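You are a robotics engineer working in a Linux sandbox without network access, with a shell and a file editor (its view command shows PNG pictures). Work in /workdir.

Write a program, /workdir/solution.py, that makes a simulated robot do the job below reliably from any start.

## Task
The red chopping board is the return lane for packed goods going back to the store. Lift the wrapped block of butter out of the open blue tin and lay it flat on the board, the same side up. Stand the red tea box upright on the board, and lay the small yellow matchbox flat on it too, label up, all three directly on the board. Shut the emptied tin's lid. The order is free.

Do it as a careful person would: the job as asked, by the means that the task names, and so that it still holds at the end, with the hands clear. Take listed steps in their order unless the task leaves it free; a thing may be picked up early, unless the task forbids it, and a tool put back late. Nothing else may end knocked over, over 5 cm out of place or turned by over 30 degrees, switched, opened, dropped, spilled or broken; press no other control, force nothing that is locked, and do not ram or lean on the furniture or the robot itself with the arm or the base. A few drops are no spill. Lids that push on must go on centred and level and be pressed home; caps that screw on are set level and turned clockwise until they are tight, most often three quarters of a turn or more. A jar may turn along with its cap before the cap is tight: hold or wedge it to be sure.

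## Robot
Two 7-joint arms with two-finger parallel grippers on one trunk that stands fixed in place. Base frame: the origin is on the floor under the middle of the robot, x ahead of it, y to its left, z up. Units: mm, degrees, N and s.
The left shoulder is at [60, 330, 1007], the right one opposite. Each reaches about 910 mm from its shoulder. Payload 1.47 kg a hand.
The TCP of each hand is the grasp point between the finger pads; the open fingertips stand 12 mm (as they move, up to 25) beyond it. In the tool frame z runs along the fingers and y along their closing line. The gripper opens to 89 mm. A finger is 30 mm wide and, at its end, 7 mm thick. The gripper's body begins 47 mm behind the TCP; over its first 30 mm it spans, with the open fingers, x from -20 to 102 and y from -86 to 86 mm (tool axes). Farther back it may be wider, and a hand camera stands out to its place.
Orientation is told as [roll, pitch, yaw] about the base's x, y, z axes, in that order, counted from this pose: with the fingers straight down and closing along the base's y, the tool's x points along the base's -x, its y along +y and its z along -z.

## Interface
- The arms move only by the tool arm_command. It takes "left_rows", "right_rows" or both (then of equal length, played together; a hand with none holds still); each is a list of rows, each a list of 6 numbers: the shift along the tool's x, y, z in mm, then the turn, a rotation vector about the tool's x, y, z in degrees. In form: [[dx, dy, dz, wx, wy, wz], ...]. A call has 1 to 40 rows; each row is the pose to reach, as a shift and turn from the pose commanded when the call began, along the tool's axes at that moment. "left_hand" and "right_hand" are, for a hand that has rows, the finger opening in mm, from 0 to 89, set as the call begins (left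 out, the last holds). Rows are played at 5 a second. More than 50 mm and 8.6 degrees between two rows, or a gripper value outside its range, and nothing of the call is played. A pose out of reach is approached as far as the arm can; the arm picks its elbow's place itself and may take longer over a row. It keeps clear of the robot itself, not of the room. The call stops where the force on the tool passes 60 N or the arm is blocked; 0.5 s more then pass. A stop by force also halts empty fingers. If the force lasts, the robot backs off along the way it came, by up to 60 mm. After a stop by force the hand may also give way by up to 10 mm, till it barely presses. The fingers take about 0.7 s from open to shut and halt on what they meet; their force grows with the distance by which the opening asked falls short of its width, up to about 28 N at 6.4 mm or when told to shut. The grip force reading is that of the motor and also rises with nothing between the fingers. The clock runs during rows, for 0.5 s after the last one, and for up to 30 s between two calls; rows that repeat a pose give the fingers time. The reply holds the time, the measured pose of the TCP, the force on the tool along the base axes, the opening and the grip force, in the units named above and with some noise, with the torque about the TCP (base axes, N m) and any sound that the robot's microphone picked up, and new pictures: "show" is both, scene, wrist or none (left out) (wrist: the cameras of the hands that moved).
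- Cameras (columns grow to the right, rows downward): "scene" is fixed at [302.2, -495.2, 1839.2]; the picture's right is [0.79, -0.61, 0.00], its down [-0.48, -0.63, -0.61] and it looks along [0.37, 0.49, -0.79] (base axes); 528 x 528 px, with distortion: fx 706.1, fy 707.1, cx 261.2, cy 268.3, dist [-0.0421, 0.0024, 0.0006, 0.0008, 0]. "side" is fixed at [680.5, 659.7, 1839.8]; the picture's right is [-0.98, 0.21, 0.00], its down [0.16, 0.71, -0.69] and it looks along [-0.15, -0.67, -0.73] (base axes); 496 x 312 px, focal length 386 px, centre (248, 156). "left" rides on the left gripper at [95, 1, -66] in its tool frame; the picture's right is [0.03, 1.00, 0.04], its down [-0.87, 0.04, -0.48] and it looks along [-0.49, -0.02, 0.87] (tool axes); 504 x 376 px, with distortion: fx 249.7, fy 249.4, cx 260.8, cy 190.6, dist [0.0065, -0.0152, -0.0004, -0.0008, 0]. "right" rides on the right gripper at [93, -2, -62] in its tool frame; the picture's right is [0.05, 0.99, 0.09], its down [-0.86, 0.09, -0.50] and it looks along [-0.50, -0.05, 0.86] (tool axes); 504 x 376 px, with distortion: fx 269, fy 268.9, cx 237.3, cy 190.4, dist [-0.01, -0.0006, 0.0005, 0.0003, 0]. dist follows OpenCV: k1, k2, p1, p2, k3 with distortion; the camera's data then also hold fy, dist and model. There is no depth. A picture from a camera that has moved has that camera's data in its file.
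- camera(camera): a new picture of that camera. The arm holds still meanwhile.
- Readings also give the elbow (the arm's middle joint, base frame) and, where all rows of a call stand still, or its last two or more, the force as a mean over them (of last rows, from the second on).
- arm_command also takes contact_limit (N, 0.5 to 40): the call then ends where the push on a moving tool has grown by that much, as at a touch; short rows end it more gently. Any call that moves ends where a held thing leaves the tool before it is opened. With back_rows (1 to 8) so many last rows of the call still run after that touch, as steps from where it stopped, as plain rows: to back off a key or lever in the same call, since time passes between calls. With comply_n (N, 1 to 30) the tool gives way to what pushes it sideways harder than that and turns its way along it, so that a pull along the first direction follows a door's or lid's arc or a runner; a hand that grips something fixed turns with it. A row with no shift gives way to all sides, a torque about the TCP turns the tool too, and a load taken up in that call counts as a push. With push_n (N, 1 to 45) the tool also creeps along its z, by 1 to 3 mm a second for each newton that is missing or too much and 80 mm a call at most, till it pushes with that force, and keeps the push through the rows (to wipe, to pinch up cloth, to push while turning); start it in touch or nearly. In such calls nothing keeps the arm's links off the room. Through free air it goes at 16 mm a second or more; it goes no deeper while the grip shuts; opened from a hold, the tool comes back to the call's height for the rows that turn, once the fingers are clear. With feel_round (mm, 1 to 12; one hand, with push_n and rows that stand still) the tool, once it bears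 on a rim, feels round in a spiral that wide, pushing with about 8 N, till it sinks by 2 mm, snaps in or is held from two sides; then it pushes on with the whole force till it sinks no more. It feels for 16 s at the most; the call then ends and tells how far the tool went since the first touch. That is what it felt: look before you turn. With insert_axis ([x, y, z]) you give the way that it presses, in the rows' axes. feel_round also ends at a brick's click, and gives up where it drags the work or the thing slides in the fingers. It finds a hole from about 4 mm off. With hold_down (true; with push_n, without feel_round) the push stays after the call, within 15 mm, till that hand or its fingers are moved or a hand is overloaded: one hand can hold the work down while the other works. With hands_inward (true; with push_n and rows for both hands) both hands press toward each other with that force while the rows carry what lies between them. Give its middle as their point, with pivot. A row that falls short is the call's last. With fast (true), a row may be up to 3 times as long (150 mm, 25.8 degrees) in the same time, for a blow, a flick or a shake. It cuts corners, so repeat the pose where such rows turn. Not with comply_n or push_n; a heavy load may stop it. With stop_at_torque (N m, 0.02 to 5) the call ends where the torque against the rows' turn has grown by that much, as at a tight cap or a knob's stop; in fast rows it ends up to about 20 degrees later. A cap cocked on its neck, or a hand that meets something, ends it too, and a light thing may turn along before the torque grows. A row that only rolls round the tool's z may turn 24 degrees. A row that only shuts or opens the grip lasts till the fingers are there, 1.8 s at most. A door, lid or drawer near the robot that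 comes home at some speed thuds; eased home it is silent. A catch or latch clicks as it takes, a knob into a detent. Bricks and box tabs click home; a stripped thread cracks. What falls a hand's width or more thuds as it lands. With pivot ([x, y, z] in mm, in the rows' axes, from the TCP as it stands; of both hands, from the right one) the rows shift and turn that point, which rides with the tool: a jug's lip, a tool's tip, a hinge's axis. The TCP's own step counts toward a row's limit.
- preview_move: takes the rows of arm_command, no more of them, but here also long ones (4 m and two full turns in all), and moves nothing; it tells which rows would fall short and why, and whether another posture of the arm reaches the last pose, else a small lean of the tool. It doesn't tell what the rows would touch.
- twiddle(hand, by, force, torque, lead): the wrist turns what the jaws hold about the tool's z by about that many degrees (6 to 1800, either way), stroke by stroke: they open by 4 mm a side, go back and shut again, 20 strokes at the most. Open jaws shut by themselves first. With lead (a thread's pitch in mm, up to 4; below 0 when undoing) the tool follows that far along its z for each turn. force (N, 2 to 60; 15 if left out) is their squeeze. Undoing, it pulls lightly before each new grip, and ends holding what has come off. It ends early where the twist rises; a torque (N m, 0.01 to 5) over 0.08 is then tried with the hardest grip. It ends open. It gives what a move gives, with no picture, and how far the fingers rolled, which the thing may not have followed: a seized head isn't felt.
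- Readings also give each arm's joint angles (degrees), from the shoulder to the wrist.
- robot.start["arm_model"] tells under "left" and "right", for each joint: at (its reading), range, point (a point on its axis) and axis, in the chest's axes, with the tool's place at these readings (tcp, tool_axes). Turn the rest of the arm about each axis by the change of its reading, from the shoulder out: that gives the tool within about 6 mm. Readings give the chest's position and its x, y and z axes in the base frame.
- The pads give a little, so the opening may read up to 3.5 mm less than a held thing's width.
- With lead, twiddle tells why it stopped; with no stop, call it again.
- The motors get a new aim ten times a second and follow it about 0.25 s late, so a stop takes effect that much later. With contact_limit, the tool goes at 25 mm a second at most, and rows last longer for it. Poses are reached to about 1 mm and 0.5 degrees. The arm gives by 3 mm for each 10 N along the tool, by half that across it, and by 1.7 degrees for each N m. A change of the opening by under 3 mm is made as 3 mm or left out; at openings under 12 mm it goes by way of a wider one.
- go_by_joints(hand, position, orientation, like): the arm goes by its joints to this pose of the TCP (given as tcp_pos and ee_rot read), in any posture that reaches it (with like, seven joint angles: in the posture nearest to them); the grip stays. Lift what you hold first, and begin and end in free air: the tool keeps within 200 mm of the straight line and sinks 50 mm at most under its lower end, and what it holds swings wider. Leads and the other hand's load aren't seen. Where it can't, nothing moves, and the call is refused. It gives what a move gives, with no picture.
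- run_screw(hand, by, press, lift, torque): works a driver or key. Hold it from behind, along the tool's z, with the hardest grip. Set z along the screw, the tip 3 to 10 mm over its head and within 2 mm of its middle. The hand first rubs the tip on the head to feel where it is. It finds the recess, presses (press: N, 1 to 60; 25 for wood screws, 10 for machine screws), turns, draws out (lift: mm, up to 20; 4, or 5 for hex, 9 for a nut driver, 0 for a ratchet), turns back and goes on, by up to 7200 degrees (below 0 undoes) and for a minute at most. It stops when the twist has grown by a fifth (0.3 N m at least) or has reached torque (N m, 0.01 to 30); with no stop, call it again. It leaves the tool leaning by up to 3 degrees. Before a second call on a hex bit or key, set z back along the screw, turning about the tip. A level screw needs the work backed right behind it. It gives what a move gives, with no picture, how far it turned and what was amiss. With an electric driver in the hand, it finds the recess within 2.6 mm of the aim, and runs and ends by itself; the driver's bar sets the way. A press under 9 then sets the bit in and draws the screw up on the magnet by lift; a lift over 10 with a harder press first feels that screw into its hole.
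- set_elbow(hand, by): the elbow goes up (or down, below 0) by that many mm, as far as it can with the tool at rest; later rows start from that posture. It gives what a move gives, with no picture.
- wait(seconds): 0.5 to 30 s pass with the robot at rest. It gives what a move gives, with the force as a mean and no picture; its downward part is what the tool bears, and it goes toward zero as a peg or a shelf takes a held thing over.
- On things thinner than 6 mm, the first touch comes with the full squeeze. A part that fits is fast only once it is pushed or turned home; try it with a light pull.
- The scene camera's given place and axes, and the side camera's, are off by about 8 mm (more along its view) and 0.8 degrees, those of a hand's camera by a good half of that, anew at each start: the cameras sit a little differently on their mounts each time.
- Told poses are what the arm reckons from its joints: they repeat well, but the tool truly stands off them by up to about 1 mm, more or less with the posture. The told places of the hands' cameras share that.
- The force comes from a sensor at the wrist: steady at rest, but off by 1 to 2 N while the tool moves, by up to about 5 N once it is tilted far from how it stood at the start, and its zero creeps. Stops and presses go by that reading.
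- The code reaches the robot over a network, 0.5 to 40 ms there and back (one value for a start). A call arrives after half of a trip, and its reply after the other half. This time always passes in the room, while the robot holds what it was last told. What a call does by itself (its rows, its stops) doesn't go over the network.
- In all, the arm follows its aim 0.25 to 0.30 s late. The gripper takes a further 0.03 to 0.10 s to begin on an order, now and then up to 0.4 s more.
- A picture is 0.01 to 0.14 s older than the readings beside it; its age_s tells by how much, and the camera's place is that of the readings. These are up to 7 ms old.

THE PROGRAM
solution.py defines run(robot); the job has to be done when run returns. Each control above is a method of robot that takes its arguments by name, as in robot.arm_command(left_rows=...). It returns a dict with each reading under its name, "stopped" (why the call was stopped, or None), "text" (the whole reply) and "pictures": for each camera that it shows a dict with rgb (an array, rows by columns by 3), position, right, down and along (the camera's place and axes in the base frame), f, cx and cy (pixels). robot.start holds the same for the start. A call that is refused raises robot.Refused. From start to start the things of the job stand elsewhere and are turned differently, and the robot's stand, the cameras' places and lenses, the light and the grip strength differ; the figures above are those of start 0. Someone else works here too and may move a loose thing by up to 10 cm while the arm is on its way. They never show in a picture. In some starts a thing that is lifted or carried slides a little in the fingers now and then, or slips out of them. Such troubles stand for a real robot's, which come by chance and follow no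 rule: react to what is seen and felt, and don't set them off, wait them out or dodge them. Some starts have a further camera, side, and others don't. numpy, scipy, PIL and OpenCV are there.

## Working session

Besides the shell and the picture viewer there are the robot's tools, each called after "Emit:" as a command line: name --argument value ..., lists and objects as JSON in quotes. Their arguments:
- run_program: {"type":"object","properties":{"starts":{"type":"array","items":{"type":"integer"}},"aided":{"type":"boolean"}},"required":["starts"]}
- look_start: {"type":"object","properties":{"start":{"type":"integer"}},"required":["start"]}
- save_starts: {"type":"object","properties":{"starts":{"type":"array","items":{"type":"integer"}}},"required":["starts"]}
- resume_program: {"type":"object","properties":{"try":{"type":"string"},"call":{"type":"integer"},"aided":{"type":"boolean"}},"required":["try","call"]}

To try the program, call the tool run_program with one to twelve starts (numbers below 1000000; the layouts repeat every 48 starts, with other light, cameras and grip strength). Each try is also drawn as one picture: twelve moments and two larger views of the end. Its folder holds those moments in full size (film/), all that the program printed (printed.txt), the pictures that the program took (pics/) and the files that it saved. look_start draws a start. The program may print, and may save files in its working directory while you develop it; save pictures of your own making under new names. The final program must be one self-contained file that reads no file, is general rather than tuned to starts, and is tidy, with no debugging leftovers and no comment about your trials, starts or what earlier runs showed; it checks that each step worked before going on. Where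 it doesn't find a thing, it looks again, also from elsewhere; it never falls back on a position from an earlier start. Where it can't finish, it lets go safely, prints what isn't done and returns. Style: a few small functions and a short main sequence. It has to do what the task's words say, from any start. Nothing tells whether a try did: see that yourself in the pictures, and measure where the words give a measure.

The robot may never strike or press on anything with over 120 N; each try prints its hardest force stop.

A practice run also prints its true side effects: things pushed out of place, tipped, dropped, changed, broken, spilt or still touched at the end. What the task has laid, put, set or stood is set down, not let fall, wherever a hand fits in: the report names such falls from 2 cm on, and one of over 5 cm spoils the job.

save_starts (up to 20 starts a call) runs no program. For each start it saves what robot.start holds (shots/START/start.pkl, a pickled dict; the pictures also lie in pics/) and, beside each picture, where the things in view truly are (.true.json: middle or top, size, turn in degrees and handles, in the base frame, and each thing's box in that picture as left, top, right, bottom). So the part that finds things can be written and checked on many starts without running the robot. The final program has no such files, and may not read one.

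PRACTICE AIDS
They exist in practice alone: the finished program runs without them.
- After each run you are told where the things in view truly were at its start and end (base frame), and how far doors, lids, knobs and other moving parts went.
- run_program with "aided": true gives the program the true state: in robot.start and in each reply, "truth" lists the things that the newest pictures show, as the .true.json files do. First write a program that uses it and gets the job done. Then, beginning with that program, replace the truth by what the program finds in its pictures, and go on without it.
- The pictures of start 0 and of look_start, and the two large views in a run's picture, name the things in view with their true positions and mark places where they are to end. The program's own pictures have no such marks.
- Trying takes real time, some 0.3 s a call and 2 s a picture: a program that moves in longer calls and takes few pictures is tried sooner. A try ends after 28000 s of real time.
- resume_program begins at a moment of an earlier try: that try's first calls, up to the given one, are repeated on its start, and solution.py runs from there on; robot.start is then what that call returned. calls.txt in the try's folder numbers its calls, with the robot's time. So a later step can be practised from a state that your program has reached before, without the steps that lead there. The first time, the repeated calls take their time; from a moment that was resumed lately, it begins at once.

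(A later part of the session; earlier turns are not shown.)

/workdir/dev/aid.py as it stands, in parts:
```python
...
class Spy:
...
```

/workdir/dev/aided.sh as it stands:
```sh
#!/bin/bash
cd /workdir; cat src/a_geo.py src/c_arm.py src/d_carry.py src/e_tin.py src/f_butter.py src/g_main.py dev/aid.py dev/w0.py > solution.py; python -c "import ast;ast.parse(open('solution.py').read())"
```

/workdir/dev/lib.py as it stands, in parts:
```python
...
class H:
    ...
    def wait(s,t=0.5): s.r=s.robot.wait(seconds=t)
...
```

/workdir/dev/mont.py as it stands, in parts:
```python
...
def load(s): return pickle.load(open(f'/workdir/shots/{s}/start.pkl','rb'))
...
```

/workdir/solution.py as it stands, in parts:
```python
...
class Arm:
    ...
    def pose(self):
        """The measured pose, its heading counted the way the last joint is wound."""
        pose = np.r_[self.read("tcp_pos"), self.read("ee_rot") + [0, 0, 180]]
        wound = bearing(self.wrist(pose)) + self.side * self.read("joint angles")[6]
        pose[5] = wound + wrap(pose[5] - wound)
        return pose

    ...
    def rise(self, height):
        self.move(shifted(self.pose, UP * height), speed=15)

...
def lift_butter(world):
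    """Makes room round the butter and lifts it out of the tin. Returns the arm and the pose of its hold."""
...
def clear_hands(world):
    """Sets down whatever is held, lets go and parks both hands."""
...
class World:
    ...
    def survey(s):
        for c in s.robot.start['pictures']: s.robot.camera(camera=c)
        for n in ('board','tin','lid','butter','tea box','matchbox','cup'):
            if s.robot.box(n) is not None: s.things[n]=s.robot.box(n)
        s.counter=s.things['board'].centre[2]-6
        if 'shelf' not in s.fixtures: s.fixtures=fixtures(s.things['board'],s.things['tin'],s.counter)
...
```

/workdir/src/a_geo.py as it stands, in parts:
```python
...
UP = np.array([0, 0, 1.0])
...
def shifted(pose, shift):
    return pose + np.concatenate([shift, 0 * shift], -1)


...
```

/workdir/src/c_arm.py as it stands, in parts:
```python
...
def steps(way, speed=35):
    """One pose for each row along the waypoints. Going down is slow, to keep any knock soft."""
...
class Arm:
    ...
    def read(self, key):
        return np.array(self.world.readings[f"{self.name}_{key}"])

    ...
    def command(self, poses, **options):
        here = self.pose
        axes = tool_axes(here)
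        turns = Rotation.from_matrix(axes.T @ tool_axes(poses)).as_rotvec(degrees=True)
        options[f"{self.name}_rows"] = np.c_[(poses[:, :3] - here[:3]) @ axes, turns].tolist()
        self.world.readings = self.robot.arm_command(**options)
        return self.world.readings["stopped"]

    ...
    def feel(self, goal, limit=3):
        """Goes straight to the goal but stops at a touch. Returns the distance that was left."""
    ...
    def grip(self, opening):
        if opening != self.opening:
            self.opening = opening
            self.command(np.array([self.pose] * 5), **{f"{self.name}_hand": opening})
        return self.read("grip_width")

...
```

View /workdir/runs/024_start1/film.png

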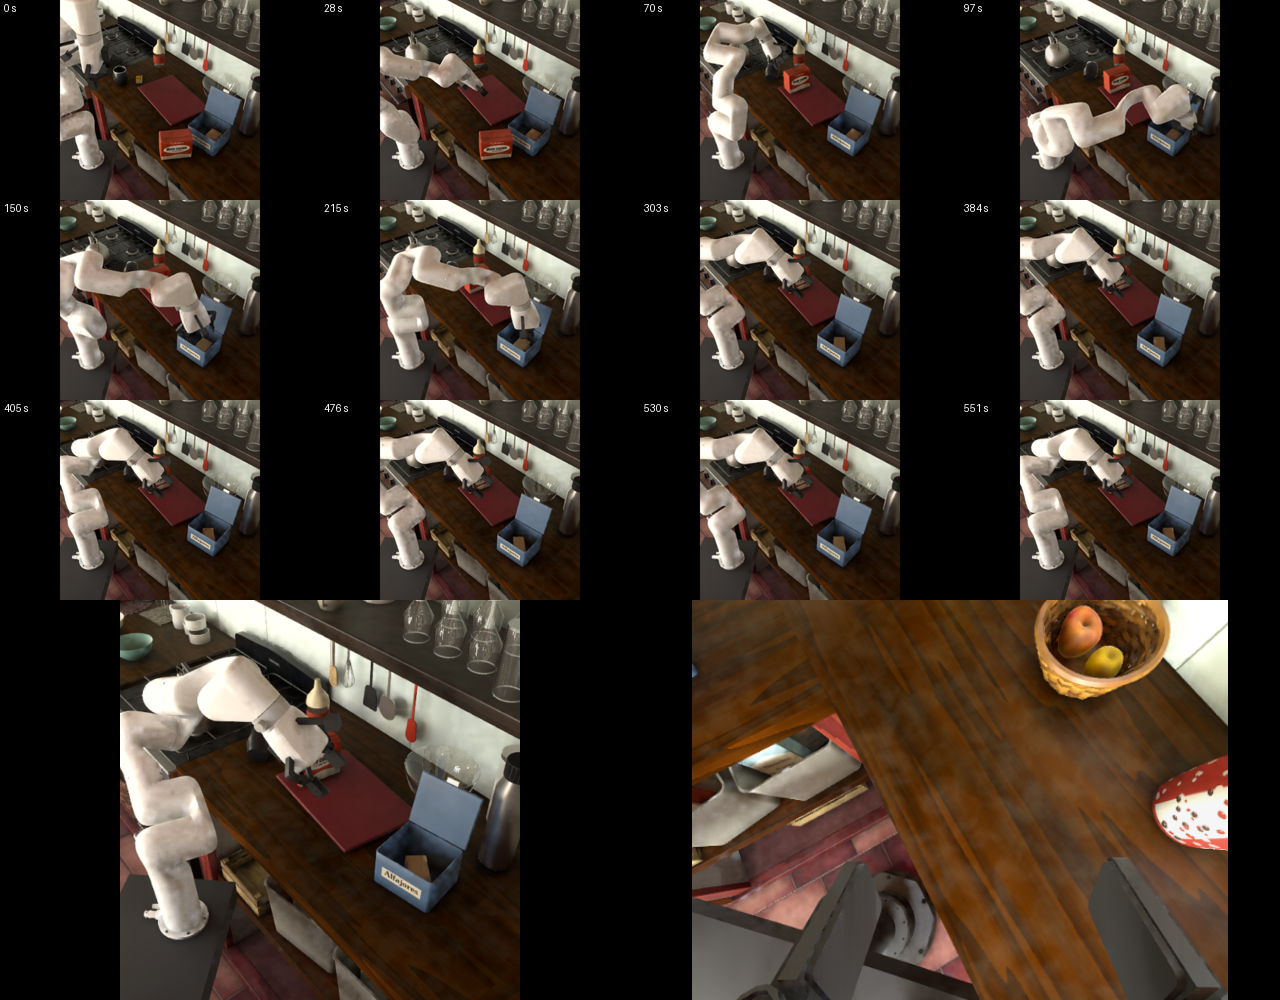

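View /workdir/runs/024_start10/film.png

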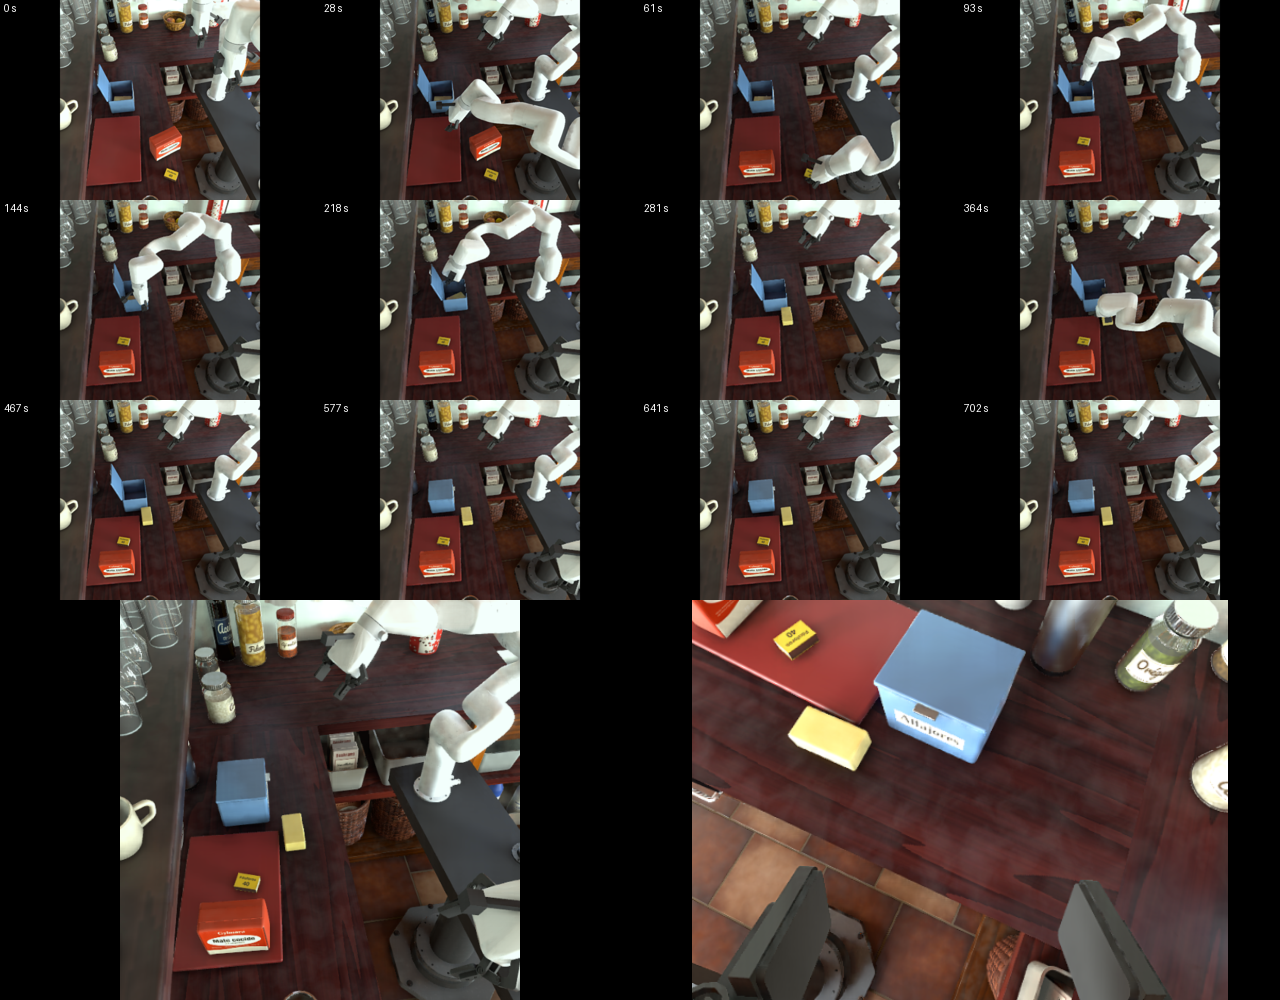

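View /workdir/runs/024_start19/film.png

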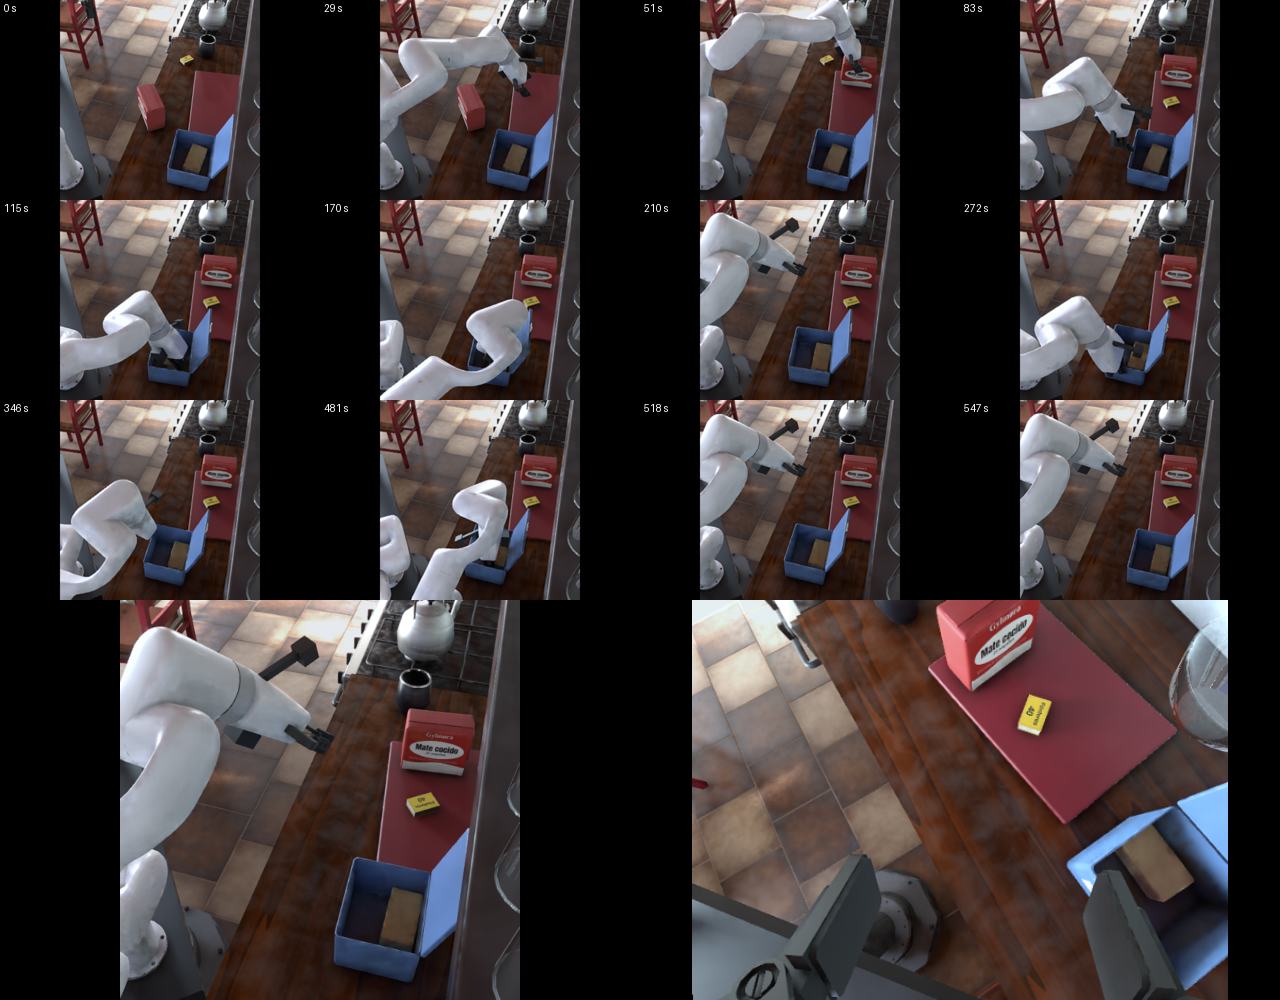

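```bash
cd /workdir && head -12 runs/024_start1/printed.txt | cut -c1-200; cat > dev/logs.py <<'E'
import pickle,glob,cv2,numpy as np
np.set_printoptions(precision=1,suppress=True,linewidth=200)
def loadlog(d):
    L=pickle.load(open(f'/workdir/runs/{d}/log.pkl','rb'))
    for e in L:
        if e[2]['rgb'].ndim<3: e[2]['rgb']=cv2.imdecode(e[2]['rgb'],1)
    return L
E
python - <<'E'
exec(open('/workdir/dev/logs.py').read())
L=loadlog('024_start19'); last=None
for e in L:
    r=e[-1]
    if e[1]=='right' and r['right_elbow']!=last: print(np.array(r['right_tcp_pos']).round(),np.array(r['right_ee_rot']).round(),r['right_elbow'],np.array(r['right_joint angles']).round()); last=r['right_elbow']
E
cat src/a_geo.py src/c_arm.py dev/aid.py > solution.py && cat >> solution.py <<'E'
class W: pass
def run(robot):
    robot=Spy(robot); w=W(); w.robot=robot; w.readings=robot.wait(seconds=0.5); a=Arm(w,'left')
    print(a.pose,a.read('ft_force'),a.read('grip_width'),a.read('gripper_force'))
    robot.camera(camera='left')
E
```

```text
touch error 2.2
pick_up tea box t=40 call 22
put_down left tea box t=53 call 31
  matchbox moved 10
  matchbox moved 34
  matchbox moved 10
bring_to_board: stopped in row 4 (left hand): the held thing left the tool; the commanded pose is now the measured one
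bring_to_board: no hand has room or reach to carry the matchbox
bring_to_board: no hand has room or reach to carry the matchbox
bring_to_board: no hand has room or reach to carry the matchbox
   butter [ -2.6 -15.9] 1 tin [629.7 373.5] 54 lid 104
pull_tin left t=110 call 79
[ 182. -264. 1335.] [0. 0. 0.] [-7.1, -431.2, 1279.1] [  53.  -34.   -7.   77.   -6.  137. -137.]
[ 430. -350. 1215.] [  -0.   45. -165.] [-122.9, -307.1, 1241.0] [ -8. -48.  -3. 134.  19.  54. -31.]
[ 665. -322. 1000.] [  0.  35. 147.] [165.0, -386.0, 1280.1] [-51.  17.  63. 110. -55.  47.  75.]
[ 439. -252. 1095.] [-0. 30. 86.] [28.9, -191.1, 1269.0] [-58. -31.  67. 108.  -2.  90.  99.]
[ 436. -304. 1007.] [-0. 30. 86.] [20.0, -191.9, 1268.0] [-55. -32.  64. 126.  -1.  74.  98.]
[ 766. -244. 1050.] [ -0.  30. 147.] [245.1, -211.2, 1207.0] [-137.  -41.  130.   69.   13.   58.   36.]
[ 735. -225. 1085.] [  0.  30. 147.] [217.0, -208.1, 1227.9] [-130.  -35.  127.   72.   10.   61.   38.]
[ 698.  -65. 1004.] [  -0.   15. -172.] [228.9, -198.1, 1214.0] [-134.  -37.  145.   69.   20.   65.    6.]
[717. -63. 930.] [  -0.   15. -172.] [247.9, -187.9, 1188.0] [-136.  -44.  148.   71.   22.   57.    4.]
[ 679. -351.  975.] [ -0.  15. 177.] [205.0, -272.0, 1260.0] [-145.  -24.  136.   97.   21.   52.  -12.]
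[ 660. -350. 1014.] [  0.  15. 177.] [180.0, -280.2, 1274.9] [-140.  -18.  132.   97.   17.   56.   -9.]
[ 422. -519. 1070.] [  0.  30. 143.] [-95.0, -444.1, 1234.0] [-153.   48.  142.  140.  -50.   61.   48.]
[ 425. -612.  996.] [ -0.  25. 142.] [-65.1, -460.8, 1243.0] [-148.   42.  120.  136.  -53.   51.   38.]
[ 363. -472. 1069.] [  0.  30. 143.] [-139.0, -479.0, 1171.0] [-149.   65.  150.  148.  -52.   76.   55.]
[ 364. -472. 1069.] [  0.  30. 142.] [-133.9, -482.0, 1174.1] [-148.   65.  150.  148.  -52.   76.   57.]
[ 365. -485. 1070.] [ -0.  30. 146.] [-125.9, -521.0, 1139.2] [-141.   72.  145.  146.  -58.   81.   54.]
[ 365. -485. 1070.] [  0.  30. 147.] [-129.1, -512.8, 1145.2] [-142.   70.  145.  147.  -57.   80.   52.]
[ 366. -484. 1069.] [  0.  30. 146.] [-136.0, -496.8, 1155.9] [-146.   68.  146.  147.  -55.   77.   51.]
[ 430. -350. 1216.] [   0.   45. -165.] [-43.0, -570.0, 1151.0] [-119.   70.  148.  131.  -47.   70.   20.]
[ 365. -485. 1069.] [ -0.  30. 146.] [-135.1, -500.0, 1154.1] [-145.   69.  146.  147.  -55.   77.   51.]
[ 431. -351. 1216.] [  -0.   45. -166.] [-42.8, -568.9, 1152.0] [-120.   70.  148.  131.  -47.   70.   20.]
[ 366. -485. 1069.] [ -0.  30. 147.] [-136.2, -501.0, 1151.8] [-146.   69.  146.  147.  -55.   77.   51.]
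[ 432. -350. 1215.] [  -0.   45. -165.] [-43.1, -568.1, 1153.3] [-120.   69.  148.  131.  -47.   69.   20.]
[ 365. -486. 1071.] [  0.  30. 146.] [-135.9, -498.1, 1155.0] [-146.   68.  146.  147.  -55.   77.   51.]
[ 430. -350. 1215.] [  -0.   45. -165.] [-42.9, -570.2, 1148.9] [-119.   70.  148.  131.  -48.   70.   21.]
[ 366. -486. 1071.] [  0.  30. 147.] [-134.9, -499.0, 1155.8] [-146.   68.  146.  147.  -55.   77.   51.]
[ 420. -522. 1070.] [ -0.  30. 146.] [-85.9, -532.0, 1170.0] [-134.   64.  135.  138.  -63.   76.   52.]
[ 430. -351. 1215.] [  -0.   45. -165.] [-23.9, -584.0, 1137.1] [-114.   73.  148.  130.  -51.   74.   23.]
[ 423. -517. 1070.] [ -0.  30. 142.] [-79.0, -529.2, 1179.0] [-134.   62.  135.  138.  -63.   77.   58.]
[ 425. -612.  996.] [ -0.  25. 142.] [-78.9, -543.9, 1161.1] [-134.   63.  117.  134.  -71.   70.   48.]
[ 362. -472. 1069.] [  0.  30. 142.] [-126.8, -507.9, 1154.9] [-143.   69.  148.  148.  -56.   81.   59.]
[ 363. -470. 1070.] [  0.  30. 142.] [-119.9, -518.9, 1150.0] [-140.   70.  148.  147.  -57.   83.   61.]
[ 363. -471. 1070.] [ -0.  30. 142.] [-110.9, -532.9, 1141.2] [-136.   72.  147.  146.  -58.   86.   62.]
[ 362. -471. 1070.] [  0.  30. 142.] [-119.0, -519.7, 1149.9] [-139.   70.  148.  147.  -57.   84.   61.]
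[ 363. -471. 1069.] [  0.  30. 142.] [-127.0, -502.0, 1160.9] [-144.   67.  148.  147.  -55.   80.   59.]
[ 363. -471. 1070.] [ -0.  30. 142.] [-138.8, -472.0, 1177.0] [-150.   64.  151.  148.  -50.   75.   56.]
[ 362. -472. 1070.] [  0.  30. 142.] [-139.1, -475.9, 1173.0] [-150.   65.  150.  148.  -51.   75.   55.]
[ 430. -350. 1214.] [   0.   45. -165.] [-52.1, -562.7, 1155.0] [-122.   69.  148.  132.  -46.   68.   19.]
[ 364. -467. 1070.] [  0.  30. 142.] [-134.9, -477.8, 1177.0] [-149.   64.  151.  148.  -51.   76.   57.]
[ 430. -351. 1216.] [  -0.   45. -165.] [-51.0, -563.1, 1154.8] [-122.   69.  148.  131.  -45.   68.   19.]
[ 365. -468. 1070.] [  0.  30. 142.] [-135.0, -477.2, 1177.9] [-149.   64.  151.  148.  -51.   76.   57.]
[ 429. -350. 1215.] [  -0.   45. -165.] [-52.8, -562.9, 1153.9] [-122.   69.  149.  132.  -45.   68.   19.]
[ 366. -468. 1070.] [  0.  30. 142.] [-135.1, -476.2, 1178.1] [-149.   64.  150.  148.  -51.   75.   56.]
[ 430. -350. 1216.] [   0.   45. -165.] [-53.0, -561.1, 1157.1] [-122.   68.  149.  132.  -45.   68.   18.]
[ 365. -468. 1069.] [ -0.  30. 142.] [-136.9, -476.0, 1176.1] [-150.   64.  150.  148.  -50.   75.   56.]
[ 423. -516. 1070.] [  0.  30. 142.] [-81.1, -517.9, 1189.0] [-136.   59.  136.  138.  -62.   75.   57.]
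[ 430. -351. 1216.] [  -0.   45. -165.] [-28.9, -581.1, 1139.1] [-116.   72.  148.  131.  -51.   73.   23.]
```

Emit:
resume_program --try "runs/024_start1" --call 154 --aided true

```text
start 1: the program ran to its end; ended at 295 s after 2 calls; force stops 0; side effects: steel mate tipped; biscuit tin was pushed out of place; steel mate was pushed out of place; butter is still touched; butter was dragged, not carried; picture: runs/025_start1/film.png
truly, at the start (base frame, mm): butter middle [641.0, 362.0, 920.0], turned -125.0 degrees; chopping board middle [440.0, 660.0, 904.0], turned -143.0 degrees; tea box middle [483.0, 286.0, 958.0], turned -167.0 degrees; matchbox middle [234.0, 808.0, 906.0], turned -82.0 degrees; pantry tin lid middle [678.0, 441.0, 1063.0], turned to 103.7 degrees (shut 0.0, open 105.0)
truly, at the end (base frame, mm): butter middle [587.0, 309.0, 920.0], turned -97.0 degrees; chopping board middle [445.0, 658.0, 904.0], turned -142.0 degrees; tea box middle [352.0, 738.0, 970.0], turned -143.0 degrees; matchbox middle [279.0, 835.0, 906.0], turned -38.0 degrees; pantry tin lid middle [633.0, 381.0, 1063.0], turned to 103.9 degrees (shut 0.0, open 105.0); pantry tin middle [585.0, 313.0, 948.0], turned -36.0 degrees; thermos flask middle [822.0, 453.0, 1036.0], turned -114.0 degrees; biscuit pack middle [575.0, 316.0, 607.0], turned -53.0 degrees; cracker pack middle [695.0, 327.0, 617.0], turned -33.0 degrees; lid middle [822.0, 453.0, 1180.0], turned -114.0 degrees; bag tub middle [639.0, 311.0, 588.0], turned -43.0 degrees; glass bowl middle [698.0, 689.0, 949.0], turned -65.0 degrees; straw tin middle [858.0, 606.0, 998.0], turned -106.0 degrees; painted jug middle [579.0, -671.0, 1016.0], turned -146.0 degrees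; cracker pack middle [477.0, 566.0, 617.0], turned -27.0 degrees; straw tin lid middle [858.0, 606.0, 1104.0], turned -106.0 degrees
truly, parts that move: pantry tin lid turns from 0 (shut) to 105 (open) degrees: 103.7 at the start, 103.7 to 103.9 on the way, 103.9 at the end; matchbox tray slides from 0 (shut) to 38 (open) mm: 0 at the start, 0 to 0 on the way, 0 at the end; gas cooker oven knob turns from 0 (shut) to 210 (open) degrees: -0 at the start, -0 to -0 on the way, -0 at the end
[588.1 312.3 940.4  -0.3   0.2 -90.2] [-0.3 -0.2  3.5] 51.5 12.7
```

```bash
cd /workdir && cat src/a_geo.py src/c_arm.py dev/aid.py > solution.py && cat >> solution.py <<'E'
class W: pass
def run(robot):
    robot=Spy(robot); w=W(); w.robot=robot; w.readings=robot.wait(seconds=0.5); a=Arm(w,'left')
    for g in (55,54,53,52,53,51,53,50,53,49,53,49,49,53):
        a.grip(g); o=(float(a.read('grip_width')),float(a.read('gripper_force'))); w.readings=robot.wait(seconds=4); print(g,o,a.read('grip_width'),a.read('gripper_force'),a.read('ft_force')); a.grip(60)
    robot.camera(camera='left'); print(robot.K['butter'])
E
```

```text
(no output)
```

Emit:
resume_program --try "runs/024_start1" --call 153 --aided true

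```text
start 1: the program ran to its end; ended at 404 s after 44 calls; force stops 0; side effects: steel mate tipped; butter broken; biscuit tin was pushed out of place; steel mate was pushed out of place; butter was dragged, not carried; picture: runs/026_start1/film.png
truly, at the start (base frame, mm): butter middle [641.0, 362.0, 920.0], turned -125.0 degrees; chopping board middle [440.0, 660.0, 904.0], turned -143.0 degrees; tea box middle [483.0, 286.0, 958.0], turned -167.0 degrees; matchbox middle [234.0, 808.0, 906.0], turned -82.0 degrees; pantry tin lid middle [678.0, 441.0, 1063.0], turned to 103.7 degrees (shut 0.0, open 105.0)
truly, at the end (base frame, mm): butter middle [587.0, 308.0, 920.0], turned -90.0 degrees; chopping board middle [445.0, 658.0, 904.0], turned -142.0 degrees; tea box middle [352.0, 738.0, 970.0], turned -143.0 degrees; matchbox middle [279.0, 835.0, 906.0], turned -38.0 degrees; pantry tin lid middle [634.0, 382.0, 1063.0], turned to 104.7 degrees (shut 0.0, open 105.0); pantry tin middle [585.0, 313.0, 948.0], turned -36.0 degrees; thermos flask middle [822.0, 453.0, 1036.0], turned -114.0 degrees; biscuit pack middle [575.0, 316.0, 607.0], turned -53.0 degrees; cracker pack middle [695.0, 327.0, 617.0], turned -33.0 degrees; lid middle [822.0, 453.0, 1180.0], turned -114.0 degrees; bag tub middle [639.0, 311.0, 588.0], turned -43.0 degrees; glass bowl middle [698.0, 689.0, 949.0], turned -65.0 degrees; straw tin middle [858.0, 606.0, 998.0], turned -106.0 degrees; painted jug middle [579.0, -671.0, 1016.0], turned -146.0 degrees; cracker pack middle [477.0, 566.0, 617.0], turned -27.0 degrees; straw tin lid middle [858.0, 606.0, 1104.0], turned -106.0 degrees
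truly, parts that move: pantry tin lid turns from 0 (shut) to 105 (open) degrees: 103.7 at the start, 103.7 to 104.7 on the way, 104.7 at the end; matchbox tray slides from 0 (shut) to 38 (open) mm: 0 at the start, 0 to 0 on the way, 0 at the end; gas cooker oven knob turns from 0 (shut) to 210 (open) degrees: -0 at the start, -0 to -0 on the way, -0 at the end
55 (56.4, 6.1) 55.9 5.2 [-0.7  0.   2.7]
54 (54.5, 1.5) 54.1 1.1 [-0.2 -0.3  0.1]
53 (53.6, 0.1) 53.6 0.7 [ 0.1  0.  -0.3]
52 (52.4, 2.0) 52.4 1.4 [ 0.  -0.2  0.2]
53 (53.1, 0.1) 53.1 0.8 [ 0.1 -0.3  0.2]
51 (51.3, 3.9) 50.8 3.5 [ 0.4 -0.1  0.4]
53 (53.1, 0.1) 53.1 0.5 [ 0.2 -0.2  0.3]
50 (50.4, 4.4) 49.9 4.1 [-0.2 -0.3  0.2]
53 (53.1, 0.3) 53.1 0.2 [ 0.2 -0.2 -0.3]
49 (49.9, 3.6) 49.2 1.9 [ 0.1 -0.5  0. ]
53 (53.1, 0.1) 53.1 0.0 [ 0.3 -0.5  0.2]
49 (48.8, 2.0) 48.8 1.9 [ 0.4 -0.4  0.5]
49 (49.2, 1.8) 49.2 1.2 [ 0.3 -0.4  0.2]
53 (53.1, 0.1) 53.1 0.0 [ 0.4 -0.3 -0.2]
{'name': 'butter', 'centre': [587.0, 308.0, 920.0], 'size': [100.0, 55.0, 36.0], 'yaw': -90.0, 'tilt': 0, 'foot_top_z': [902.0, 938.0]}
```

```bash
cd /workdir && python - <<'E'
exec(open('/workdir/dev/logs.py').read())
for d in ('022_start0','024_start1','024_start2','024_start10','024_start11','024_start19','024_start31'):
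    L=loadlog(d); o=[]
    for e in L:
        r=e[-1]
        if e[1] in('left','right') and r[e[1]+'_gripper_force']>1.5: o.append((r[e[1]+'_grip_width'],r[e[1]+'_gripper_force'],r[e[1]+'_ft_force'][2]))
    print(d,o)
E
ls runs/026_start1/pics; python -c "
import cv2,glob
a=[cv2.resize(cv2.imread(sorted(glob.glob('/workdir/runs/%s/pics/*left.png'%d))[-1]),None,fx=1.6,fy=1.6) for d in ('025_start1','026_start1')]
cv2.imwrite('/workdir/dev/a.png',cv2.hconcat(a))"
```

```text
022_start0 [(68.8, 7.2, 0.3), (38.0, 18.6, 0.2), (53.2, 16.0, -1.5), (53.2, 15.3, -1.7)]
024_start1 [(68.8, 8.2, -1.3), (89.9, 1.8, 4.7)]
024_start2 [(69.6, 7.8, -1.0), (37.9, 16.2, 0.0)]
024_start10 [(69.6, 6.3, -1.2), (37.9, 17.3, -0.3)]
024_start11 [(68.7, 8.1, -0.7), (37.9, 17.9, 0.0), (54.5, 23.1, -2.3), (51.9, 11.9, -3.0)]
024_start19 [(69.2, 7.2, 0.0), (38.0, 16.5, 0.0)]
024_start31 [(38.1, 19.1, 0.3), (51.7, 5.8, -1.1), (51.7, 5.1, -1.2)]
236_left.json
236_left.png
```

View /workdir/dev/a.png

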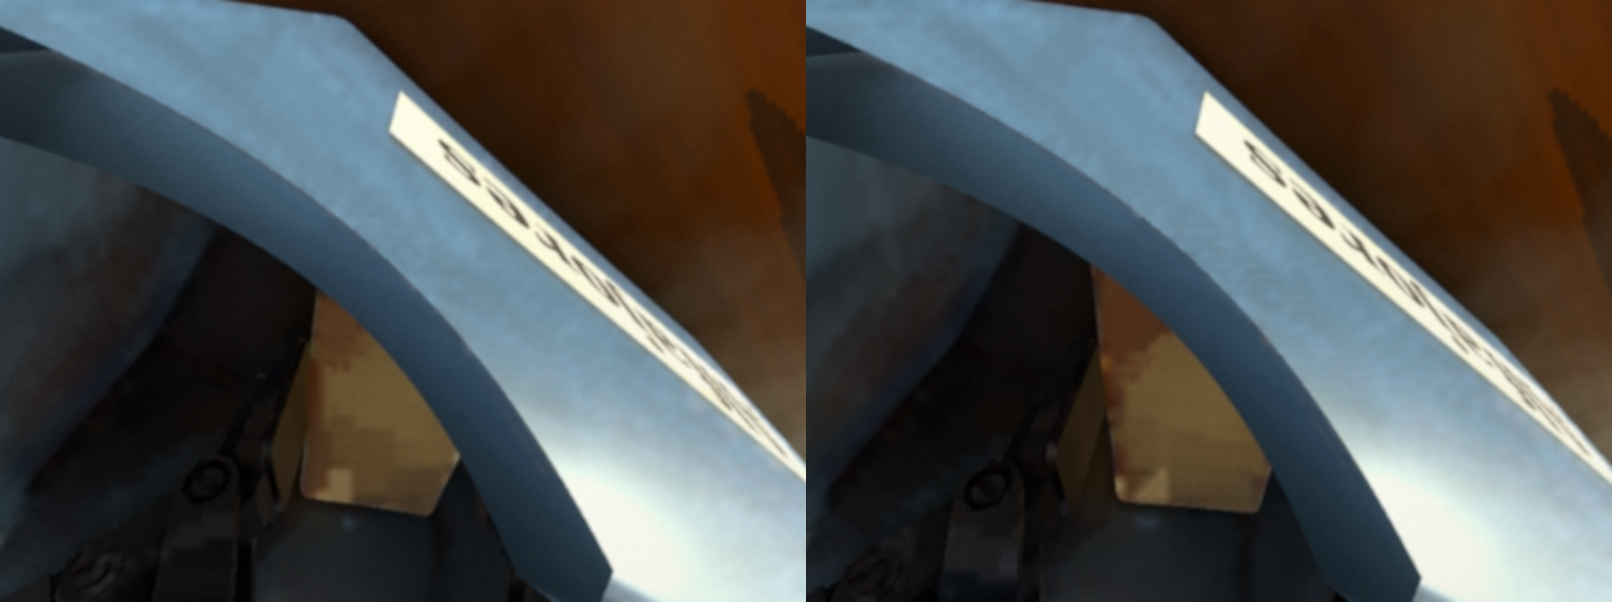

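```bash
cd /workdir && cat src/a_geo.py src/c_arm.py dev/aid.py > solution.py && cat >> solution.py <<'E'
class W: pass
def run(robot):
    robot=Spy(robot); w=W(); w.robot=robot; w.readings=robot.wait(seconds=0.5); a=Arm(w,'left'); p=a.pose
    R=lambda:'%.1f/%.1fN/%.1f'%(a.read('grip_width'),a.read('gripper_force'),a.read('ft_force')[2])
    for g in (53,52.5,52,51.5,51,51):
        a.grip(g); o=[R()]
        for k in range(4):
            st=a.command(steps([a.pose,shifted(a.pose,UP*20)],8)); o.append(R()+('!' if st else ''))
        w.readings=robot.wait(seconds=10); o.append(R()); robot.camera(camera='left'); print(g,*o,robot.K['butter']['centre'])
        a.feel(p); a.grip(62); a.feel(p)
E
```

```text
(no output)
```

Emit:
resume_program --try "runs/024_start1" --call 153 --aided true

```text
start 1: the program ran to its end; ended at 436 s after 66 calls; force stops 0; side effects: steel mate tipped; biscuit tin was pushed out of place; steel mate was pushed out of place; butter was let fall 4 cm into its place; picture: runs/027_start1/film.png
truly, at the start (base frame, mm): butter middle [641.0, 362.0, 920.0], turned -125.0 degrees; chopping board middle [440.0, 660.0, 904.0], turned -143.0 degrees; tea box middle [483.0, 286.0, 958.0], turned -167.0 degrees; matchbox middle [234.0, 808.0, 906.0], turned -82.0 degrees; pantry tin lid middle [678.0, 441.0, 1063.0], turned to 103.7 degrees (shut 0.0, open 105.0)
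truly, at the end (base frame, mm): butter middle [587.0, 308.0, 920.0], turned -90.0 degrees; chopping board middle [445.0, 658.0, 904.0], turned -142.0 degrees; tea box middle [352.0, 738.0, 970.0], turned -143.0 degrees; matchbox middle [279.0, 835.0, 906.0], turned -38.0 degrees; pantry tin lid middle [634.0, 382.0, 1063.0], turned to 104.2 degrees (shut 0.0, open 105.0); pantry tin middle [586.0, 314.0, 948.0], turned -36.0 degrees; thermos flask middle [822.0, 453.0, 1036.0], turned -114.0 degrees; biscuit pack middle [575.0, 316.0, 607.0], turned -53.0 degrees; cracker pack middle [695.0, 327.0, 617.0], turned -33.0 degrees; lid middle [822.0, 453.0, 1180.0], turned -114.0 degrees; bag tub middle [639.0, 311.0, 588.0], turned -43.0 degrees; glass bowl middle [698.0, 689.0, 949.0], turned -65.0 degrees; straw tin middle [858.0, 606.0, 998.0], turned -106.0 degrees; painted jug middle [579.0, -671.0, 1016.0], turned -146.0 degrees; cracker pack middle [477.0, 566.0, 617.0], turned -27.0 degrees; straw tin lid middle [858.0, 606.0, 1104.0], turned -106.0 degrees
truly, parts that move: pantry tin lid turns from 0 (shut) to 105 (open) degrees: 103.7 at the start, 103.7 to 104.2 on the way, 104.2 at the end
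53 55.2/10.6N/3.3 54.5/6.9N/-2.3 54.1/7.1N/-2.2 54.1/7.0N/-2.1 52.9/1.5N/-2.4! 52.9/1.6N/-2.4 [588.0, 309.0, 985.0]
52.5 52.4/1.9N/0.4 52.4/2.1N/-2.3 52.4/1.9N/-2.1 51.5/0.0N/0.3! 51.5/0.1N/0.1! 51.5/0.1N/0.2 [588.0, 308.0, 920.0]
52 52.9/2.8N/0.9 52.4/2.2N/-2.0 52.4/1.7N/-1.9 52.4/2.0N/-2.1 52.4/1.8N/-2.3 52.4/1.9N/-2.3 [587.0, 308.0, 999.0]
51.5 52.0/0.2N/0.0 52.0/0.0N/-0.1 52.0/0.2N/0.0 52.0/0.0N/0.0 52.0/0.0N/-0.1 52.0/0.1N/-0.1 [588.0, 309.0, 920.0]
51 49.9/2.6N/0.3 48.8/0.5N/1.4! 52.0/0.0N/0.0 52.0/0.1N/0.0 52.0/0.1N/0.0 52.0/0.2N/0.1 [588.0, 309.0, 920.0]
51 49.9/2.7N/0.4 49.7/2.3N/-2.1 49.7/1.8N/-2.0 49.7/2.0N/-2.2 49.7/2.2N/-2.1 49.7/2.1N/-2.1 [587.0, 308.0, 1000.0]
```

```bash
cd /workdir && dev/aided.sh && cat >> solution.py <<'E'
def close_on(w,a,name):
    robot=w.robot; p=a.pose
    R=lambda:'%.1f/%.1f'%(a.read('grip_width'),a.read('gripper_force'))
    for g in (57,55,54,53,52,54,53,52):
        a.grip(g); o=R(); w.readings=robot.wait(seconds=3); print(g,o,R(),end=' | '); a.grip(62)
    print()
    for g in (52,52,52):
        a.grip(g); o=[R()]
        for k in range(4):
            st=a.command(steps([a.pose,shifted(a.pose,UP*20)],8)); o.append(R()+'/%.1f'%a.read('ft_force')[2]+(st[20:60] if st else ''))
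        robot.camera(camera=a.name); print(g,*o,robot.K['butter']['centre'][2]-a.pose[2],robot.K['butter']['tilt'])
        a.feel(p); a.grip(62); a.feel(p)
    a.rise(100)
    for g in (54,53,52,51,50): a.grip(g); print(g,R(),end=' | '); a.grip(62)
    raise SystemExit
def _run(robot):
    w=World(robot); clear_hands(w); w.survey()
    try: lift_butter(w)
    except SystemExit: pass
E
```

```text
(no output)
```

Emit:
run_program --starts '[25,27,20]' --aided true

```text
start 25: the program ran to its end; ended at 168 s after 92 calls; force stops 0; side effects: biscuit tin was pushed out of place; picture: runs/028_start25/film.png
truly, at the start (base frame, mm): butter middle [706.0, -290.0, 923.0], turned 117.0 degrees; chopping board middle [788.0, -11.0, 907.0], turned 163.0 degrees; tea box middle [587.0, 175.0, 961.0], turned -88.0 degrees; matchbox middle [728.0, 238.0, 909.0], turned -178.0 degrees; pantry tin lid middle [784.0, -318.0, 1066.0], turned to 104.3 degrees (shut 0.0, open 105.0)
truly, at the end (base frame, mm): butter middle [634.0, -261.0, 923.0], turned 117.0 degrees; chopping board middle [788.0, -11.0, 907.0], turned 163.0 degrees; tea box middle [587.0, 175.0, 961.0], turned -88.0 degrees; matchbox middle [728.0, 238.0, 909.0], turned -178.0 degrees; pantry tin lid middle [715.0, -292.0, 1065.0], turned to 105.0 degrees (shut 0.0, open 105.0); pantry tin middle [636.0, -264.0, 951.0], turned -110.0 degrees; thermos flask middle [858.0, -442.0, 1038.0], turned 167.0 degrees; straw tin middle [938.0, -352.0, 1001.0], turned -159.0 degrees; lid middle [858.0, -442.0, 1183.0], turned 167.0 degrees; straw tin lid middle [938.0, -352.0, 1107.0], turned -159.0 degrees; mate cup middle [602.0, 382.0, 948.0], turned -131.0 degrees; glass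 bowl middle [960.0, -175.0, 951.0], turned -116.0 degrees; kettle lid middle [674.0, 623.0, 1051.0], turned 179.0 degrees; gas cooker oven knob middle [500.0, 525.0, 835.0], turned to -0.0 degrees (shut 0.0, open 210.0); lid middle [895.0, -605.0, 1025.0], turned -173.0 degrees; storage jar middle [895.0, -605.0, 965.0], turned -173.0 degrees
truly, parts that move: pantry tin lid turns from 0 (shut) to 105 (open) degrees: 104.3 at the start, 104.3 to 105 on the way, 105 at the end; matchbox tray slides from 0 (shut) to 38 (open) mm: 0 at the start, 0 to 0 on the way, 0 at the end; gas cooker oven knob turns from 0 (shut) to 210 (open) degrees: -0 at the start, -0 to -0 on the way, -0 at the end
   butter [ 0.5 -1. ] -43 tin [ 705.9 -288.9] -20 lid 104
pull_tin right t=35 call 19
   butter [-1.5  1.5] -43 tin [ 635.9 -263.9] -20 lid 104
57 56.4/0.2 56.4/0.1 | 55 55.2/0.7 54.7/0.3 | 54 54.5/1.9 54.5/1.9 | 53 55.2/0.0 53.3/2.1 | 52 52.8/1.8 52.3/1.5 | 54 54.0/1.2 54.0/0.7 | 53 53.5/1.9 53.5/1.3 | 52 52.3/2.2 52.3/2.2 | 
52 51.6/3.3 51.6/2.6/-3.8 51.6/2.5/-3.8 51.6/1.9/-4.0 51.6/2.3/-3.6 -19.700000000000045 0
52 52.3/2.3 52.3/1.1/-3.2ght hand): the held thing left the tool; 51.6/0.1/-0.2 51.6/0.0/0.0 51.6/0.0/0.0 -97.70000000000005 0
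52 52.3/1.8 52.3/1.1/-2.3ght hand): the held thing left the tool; 51.6/0.0/0.0 51.6/0.1/-0.1 51.6/0.0/0.5 -97.89999999999998 0
54 53.5/0.0 | 53 52.8/0.1 | 52 51.6/0.1 | 51 50.9/0.0 | 50 49.7/0.1 |

start 27: the program ran to its end; ended at 168 s after 92 calls; force stops 0; side effects: biscuit tin was pushed out of place; picture: runs/028_start27/film.png
truly, at the start (base frame, mm): butter middle [690.0, -121.0, 931.0], turned 39.0 degrees; chopping board middle [752.0, 185.0, 915.0], turned -174.0 degrees; tea box middle [522.0, 140.0, 969.0], turned -116.0 degrees; matchbox middle [562.0, 398.0, 917.0], turned 54.0 degrees; pantry tin lid middle [769.0, -101.0, 1074.0], turned to 102.7 degrees (shut 0.0, open 105.0)
truly, at the end (base frame, mm): butter middle [617.0, -139.0, 931.0], turned 49.0 degrees; chopping board middle [752.0, 185.0, 915.0], turned -174.0 degrees; tea box middle [522.0, 140.0, 969.0], turned -116.0 degrees; matchbox middle [562.0, 398.0, 917.0], turned 54.0 degrees; pantry tin lid middle [699.0, -120.0, 1074.0], turned to 103.3 degrees (shut 0.0, open 105.0); pantry tin middle [619.0, -138.0, 959.0], turned -77.0 degrees; thermos flask middle [856.0, -250.0, 1046.0], turned -148.0 degrees; lid middle [856.0, -250.0, 1191.0], turned -148.0 degrees; mate cup middle [510.0, 532.0, 956.0], turned -149.0 degrees; matchbox tray middle [562.0, 398.0, 914.0], slid to 0.0 (shut 0.0, open 38.0); straw tin middle [977.0, -133.0, 1009.0], turned -168.0 degrees; straw tin lid middle [977.0, -133.0, 1115.0], turned -168.0 degrees; glass bowl middle [959.0, 47.0, 959.0], turned -107.0 degrees; lid middle [825.0, -483.0, 1053.0], turned -50.0 degrees; storage jar middle [825.0, -483.0, 983.0], turned -50.0 degrees; coffee cup middle [811.0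, 349.0, 1404.0], turned -148.0 degrees
truly, parts that move: pantry tin lid turns from 0 (shut) to 105 (open) degrees: 102.7 at the start, 102.7 to 103.3 on the way, 103.3 at the end; matchbox tray slides from 0 (shut) to 38 (open) mm: 0 at the start, 0 to 0 on the way, 0 at the end
   butter [ 0.  -0.4] 25 tin [ 689.9 -120.6] 14 lid 103
pull_tin right t=34 call 19
   butter [0.5 0.3] 25 tin [ 618.6 -138.4] 13 lid 103
57 57.9/1.8 57.9/2.3 | 55 55.7/2.7 55.7/2.4 | 54 54.7/2.4 54.7/2.6 | 53 53.6/3.0 53.6/2.8 | 52 52.8/3.6 52.8/3.8 | 54 54.4/1.0 54.4/1.3 | 53 54.1/1.7 53.1/11.9 | 52 53.1/3.0 53.1/3.6 | 
52 53.1/2.7 53.1/3.1/-4.1 52.0/0.1/-0.4ght hand): the held thing left the tool; 52.0/0.1/-0.5 52.0/0.1/-0.2 -92.5 0
52 53.1/3.2 53.1/3.4/-1.2ght hand): the held thing left the tool; 52.0/0.1/-0.3ght hand): the held thing left the tool; 52.0/0.1/0.1 52.0/0.1/-0.5 -95.59999999999991 0
52 53.1/2.9 53.1/3.9/-3.9 52.0/0.0/0.0ght hand): the held thing left the tool; 52.0/0.1/-0.6 52.0/0.1/-0.6 -97.0 0
54 54.1/0.0 | 53 53.1/0.1 | 52 52.0/0.1 | 51 51.2/0.0 | 50 49.9/0.0 |

start 20: the program ran to its end; ended at 185 s after 99 calls; force stops 0; side effects: biscuit tin was pushed out of place; picture: runs/028_start20/film.png
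truly, at the start (base frame, mm): butter middle [640.0, -231.0, 931.0], turned 135.0 degrees; chopping board middle [760.0, 88.0, 915.0], turned 167.0 degrees; tea box middle [517.0, 13.0, 969.0], turned 92.0 degrees; matchbox middle [721.0, 413.0, 917.0], turned -99.0 degrees; pantry tin lid middle [725.0, -230.0, 1075.0], turned to 97.6 degrees (shut 0.0, open 105.0); pantry tin middle [649.0, -236.0, 959.0], turned -85.0 degrees
truly, at the end (base frame, mm): butter middle [571.0, -234.0, 931.0], turned 141.0 degrees; chopping board middle [760.0, 88.0, 915.0], turned 167.0 degrees; tea box middle [517.0, 13.0, 969.0], turned 92.0 degrees; matchbox middle [721.0, 413.0, 917.0], turned -99.0 degrees; pantry tin lid middle [651.0, -237.0, 1075.0], turned to 97.9 degrees (shut 0.0, open 105.0); pantry tin middle [575.0, -243.0, 959.0], turned -85.0 degrees; thermos flask middle [790.0, -365.0, 1046.0], turned 136.0 degrees; lid middle [790.0, -365.0, 1191.0], turned 136.0 degrees; mate cup middle [550.0, 440.0, 956.0], turned -168.0 degrees; lid middle [733.0, -596.0, 1053.0], turned -81.0 degrees; straw tin middle [966.0, -261.0, 1009.0], turned 129.0 degrees; storage jar middle [733.0, -596.0, 983.0], turned -81.0 degrees; glass bowl middle [934.0, -80.0, 959.0], turned -115.0 degrees; matchbox tray middle [721.0, 413.0, 914.0], slid to 0.0 (shut 0.0, open 38.0); lid middle [922.0, -479.0, 1033.0], turned -170.0 degrees; storage jar middle [922.0, -479.0, 973.0], turned -170.0 degrees
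truly, parts that move: pantry tin lid turns from 0 (shut) to 105 (open) degrees: 97.6 at the start, 97.6 to 97.9 on the way, 97.9 at the end; matchbox tray slides from 0 (shut) to 38 (open) mm: 0 at the start, 0 to 0 on the way, 0 at the end
   butter [-7.7  6.5] -50 tin [ 648.3 -236.8] 5 lid 98
pull_tin right t=34 call 19
   butter [-9.6  7.7] -50 tin [ 575.3 -243.8] 5 lid 98
push_butter right t=54 call 29
   butter [-5.4 10.3] -47 tin [ 575.3 -243.8] 5 lid 98
57 56.8/0.0 56.8/0.7 | 55 55.1/0.3 55.1/1.0 | 54 53.0/3.1 53.0/3.0 | 53 52.7/0.2 53.0/0.7 | 52 52.0/3.7 52.0/4.0 | 54 53.7/0.0 53.7/0.0 | 53 53.0/1.2 53.0/0.7 | 52 52.0/3.9 52.0/3.6 | 
52 52.4/2.3 52.4/1.6/-1.6 52.4/1.9/-1.6 52.4/1.6/-1.5 52.4/1.6/-1.5 -19.200000000000045 0
52 52.4/1.7 52.4/2.0/-1.5 52.4/2.2/-1.5 52.4/2.2/-1.7 52.4/2.0/-1.5 -18.299999999999955 0
52 52.0/3.9 52.0/3.5/-1.4 52.0/2.9/-1.7 52.0/3.5/-1.2 52.0/3.6/-1.8 -19.0 0
54 53.7/0.0 | 53 52.7/0.0 | 52 51.7/0.1 | 51 50.7/0.0 | 50 49.6/0.1 |
```

```bash
cd /workdir && sed -n 22,30p runs/028_start27/calls.txt; cat src/a_geo.py src/c_arm.py dev/aid.py > solution.py && cat >> solution.py <<'E'
class W: pass
def run(robot):
    robot=Spy(robot); w=W(); w.robot=robot; w.readings=robot.wait(seconds=0.5); a=Arm(w,'right'); p=a.pose
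    R=lambda:'%.1f/%.1f'%(a.read('grip_width'),a.read('gripper_force'))
    print(R())
    for g in (57,55,54,53,52,54,53,52,51,50,49,54):
        a.grip(g); o=R(); w.readings=robot.wait(seconds=3); print(g,o,R(),end=' | '); a.grip(62)
E
```

```text
22 37.4 s camera
23 37.4 s camera
24 42.9 s arm_command
25 44.1 s arm_command
26 45.8 s arm_command
27 50.2 s arm_command
28 51.9 s arm_command
29 55.4 s wait
30 57.4 s arm_command
```

Emit:
resume_program --try "runs/022_start0" --call 120

```text
start 0: the program ran to its end; ended at 316 s after 37 calls; force stops 0; side effects: biscuit tin was pushed out of place; butter was dragged, not carried; picture: runs/029_start0/film.png
truly, at the start (base frame, mm): butter middle [696.0, -201.0, 924.0], turned 56.0 degrees; chopping board middle [757.0, 155.0, 908.0], turned 172.0 degrees; tea box middle [519.0, -134.0, 962.0], turned 106.0 degrees; matchbox middle [497.0, 220.0, 910.0], turned -96.0 degrees; pantry tin lid middle [763.0, -198.0, 1069.0], turned to 88.6 degrees (shut 0.0, open 105.0); matchbox tray middle [497.0, 220.0, 907.0], slid to 0.0 (shut 0.0, open 38.0)
truly, at the end (base frame, mm): butter middle [621.0, -176.0, 924.0], turned 38.0 degrees; chopping board middle [757.0, 155.0, 908.0], turned 172.0 degrees; tea box middle [749.0, 278.0, 974.0], turned 172.0 degrees; matchbox middle [722.0, 139.0, 922.0], turned 172.0 degrees; pantry tin lid middle [697.0, -190.0, 1068.0], turned to 100.4 degrees (shut 0.0, open 105.0); pantry tin middle [619.0, -180.0, 952.0], turned -98.0 degrees; thermos flask middle [889.0, -313.0, 1039.0], turned -134.0 degrees; mate cup middle [511.0, 494.0, 949.0], turned 174.0 degrees; matchbox tray middle [722.0, 139.0, 919.0], slid to 0.0 (shut 0.0, open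 38.0); straw tin middle [987.0, -161.0, 1002.0], turned -151.0 degrees; glass bowl middle [960.0, -4.0, 952.0], turned -109.0 degrees; lid middle [889.0, -313.0, 1184.0], turned -134.0 degrees; straw tin lid middle [987.0, -161.0, 1108.0], turned -151.0 degrees; coffee cup middle [820.0, 302.0, 1397.0], turned -149.0 degrees; kettle lid middle [603.0, 717.0, 1052.0], turned -179.0 degrees
truly, parts that move: pantry tin lid turns from 0 (shut) to 105 (open) degrees: 88.6 at the start, 88.6 to 100.4 on the way, 100.4 at the end; matchbox tray slides from 0 (shut) to 38 (open) mm: 0 at the start, 0 to 0 on the way, 0 at the end
68.0/0.1
57 57.2/0.0 57.2/0.0 | 55 56.4/3.9 56.4/3.6 | 54 56.0/6.6 56.0/6.9 | 53 55.6/10.2 55.6/10.3 | 52 55.2/14.1 55.2/13.9 | 54 56.0/4.9 56.0/5.8 | 53 55.6/10.4 55.6/10.3 | 52 55.2/12.2 55.2/12.3 | 51 54.8/15.3 54.8/15.2 | 50 54.8/17.8 54.8/18.5 | 49 54.4/17.0 54.4/17.2 | 54 55.6/4.4 55.6/4.1 |
```

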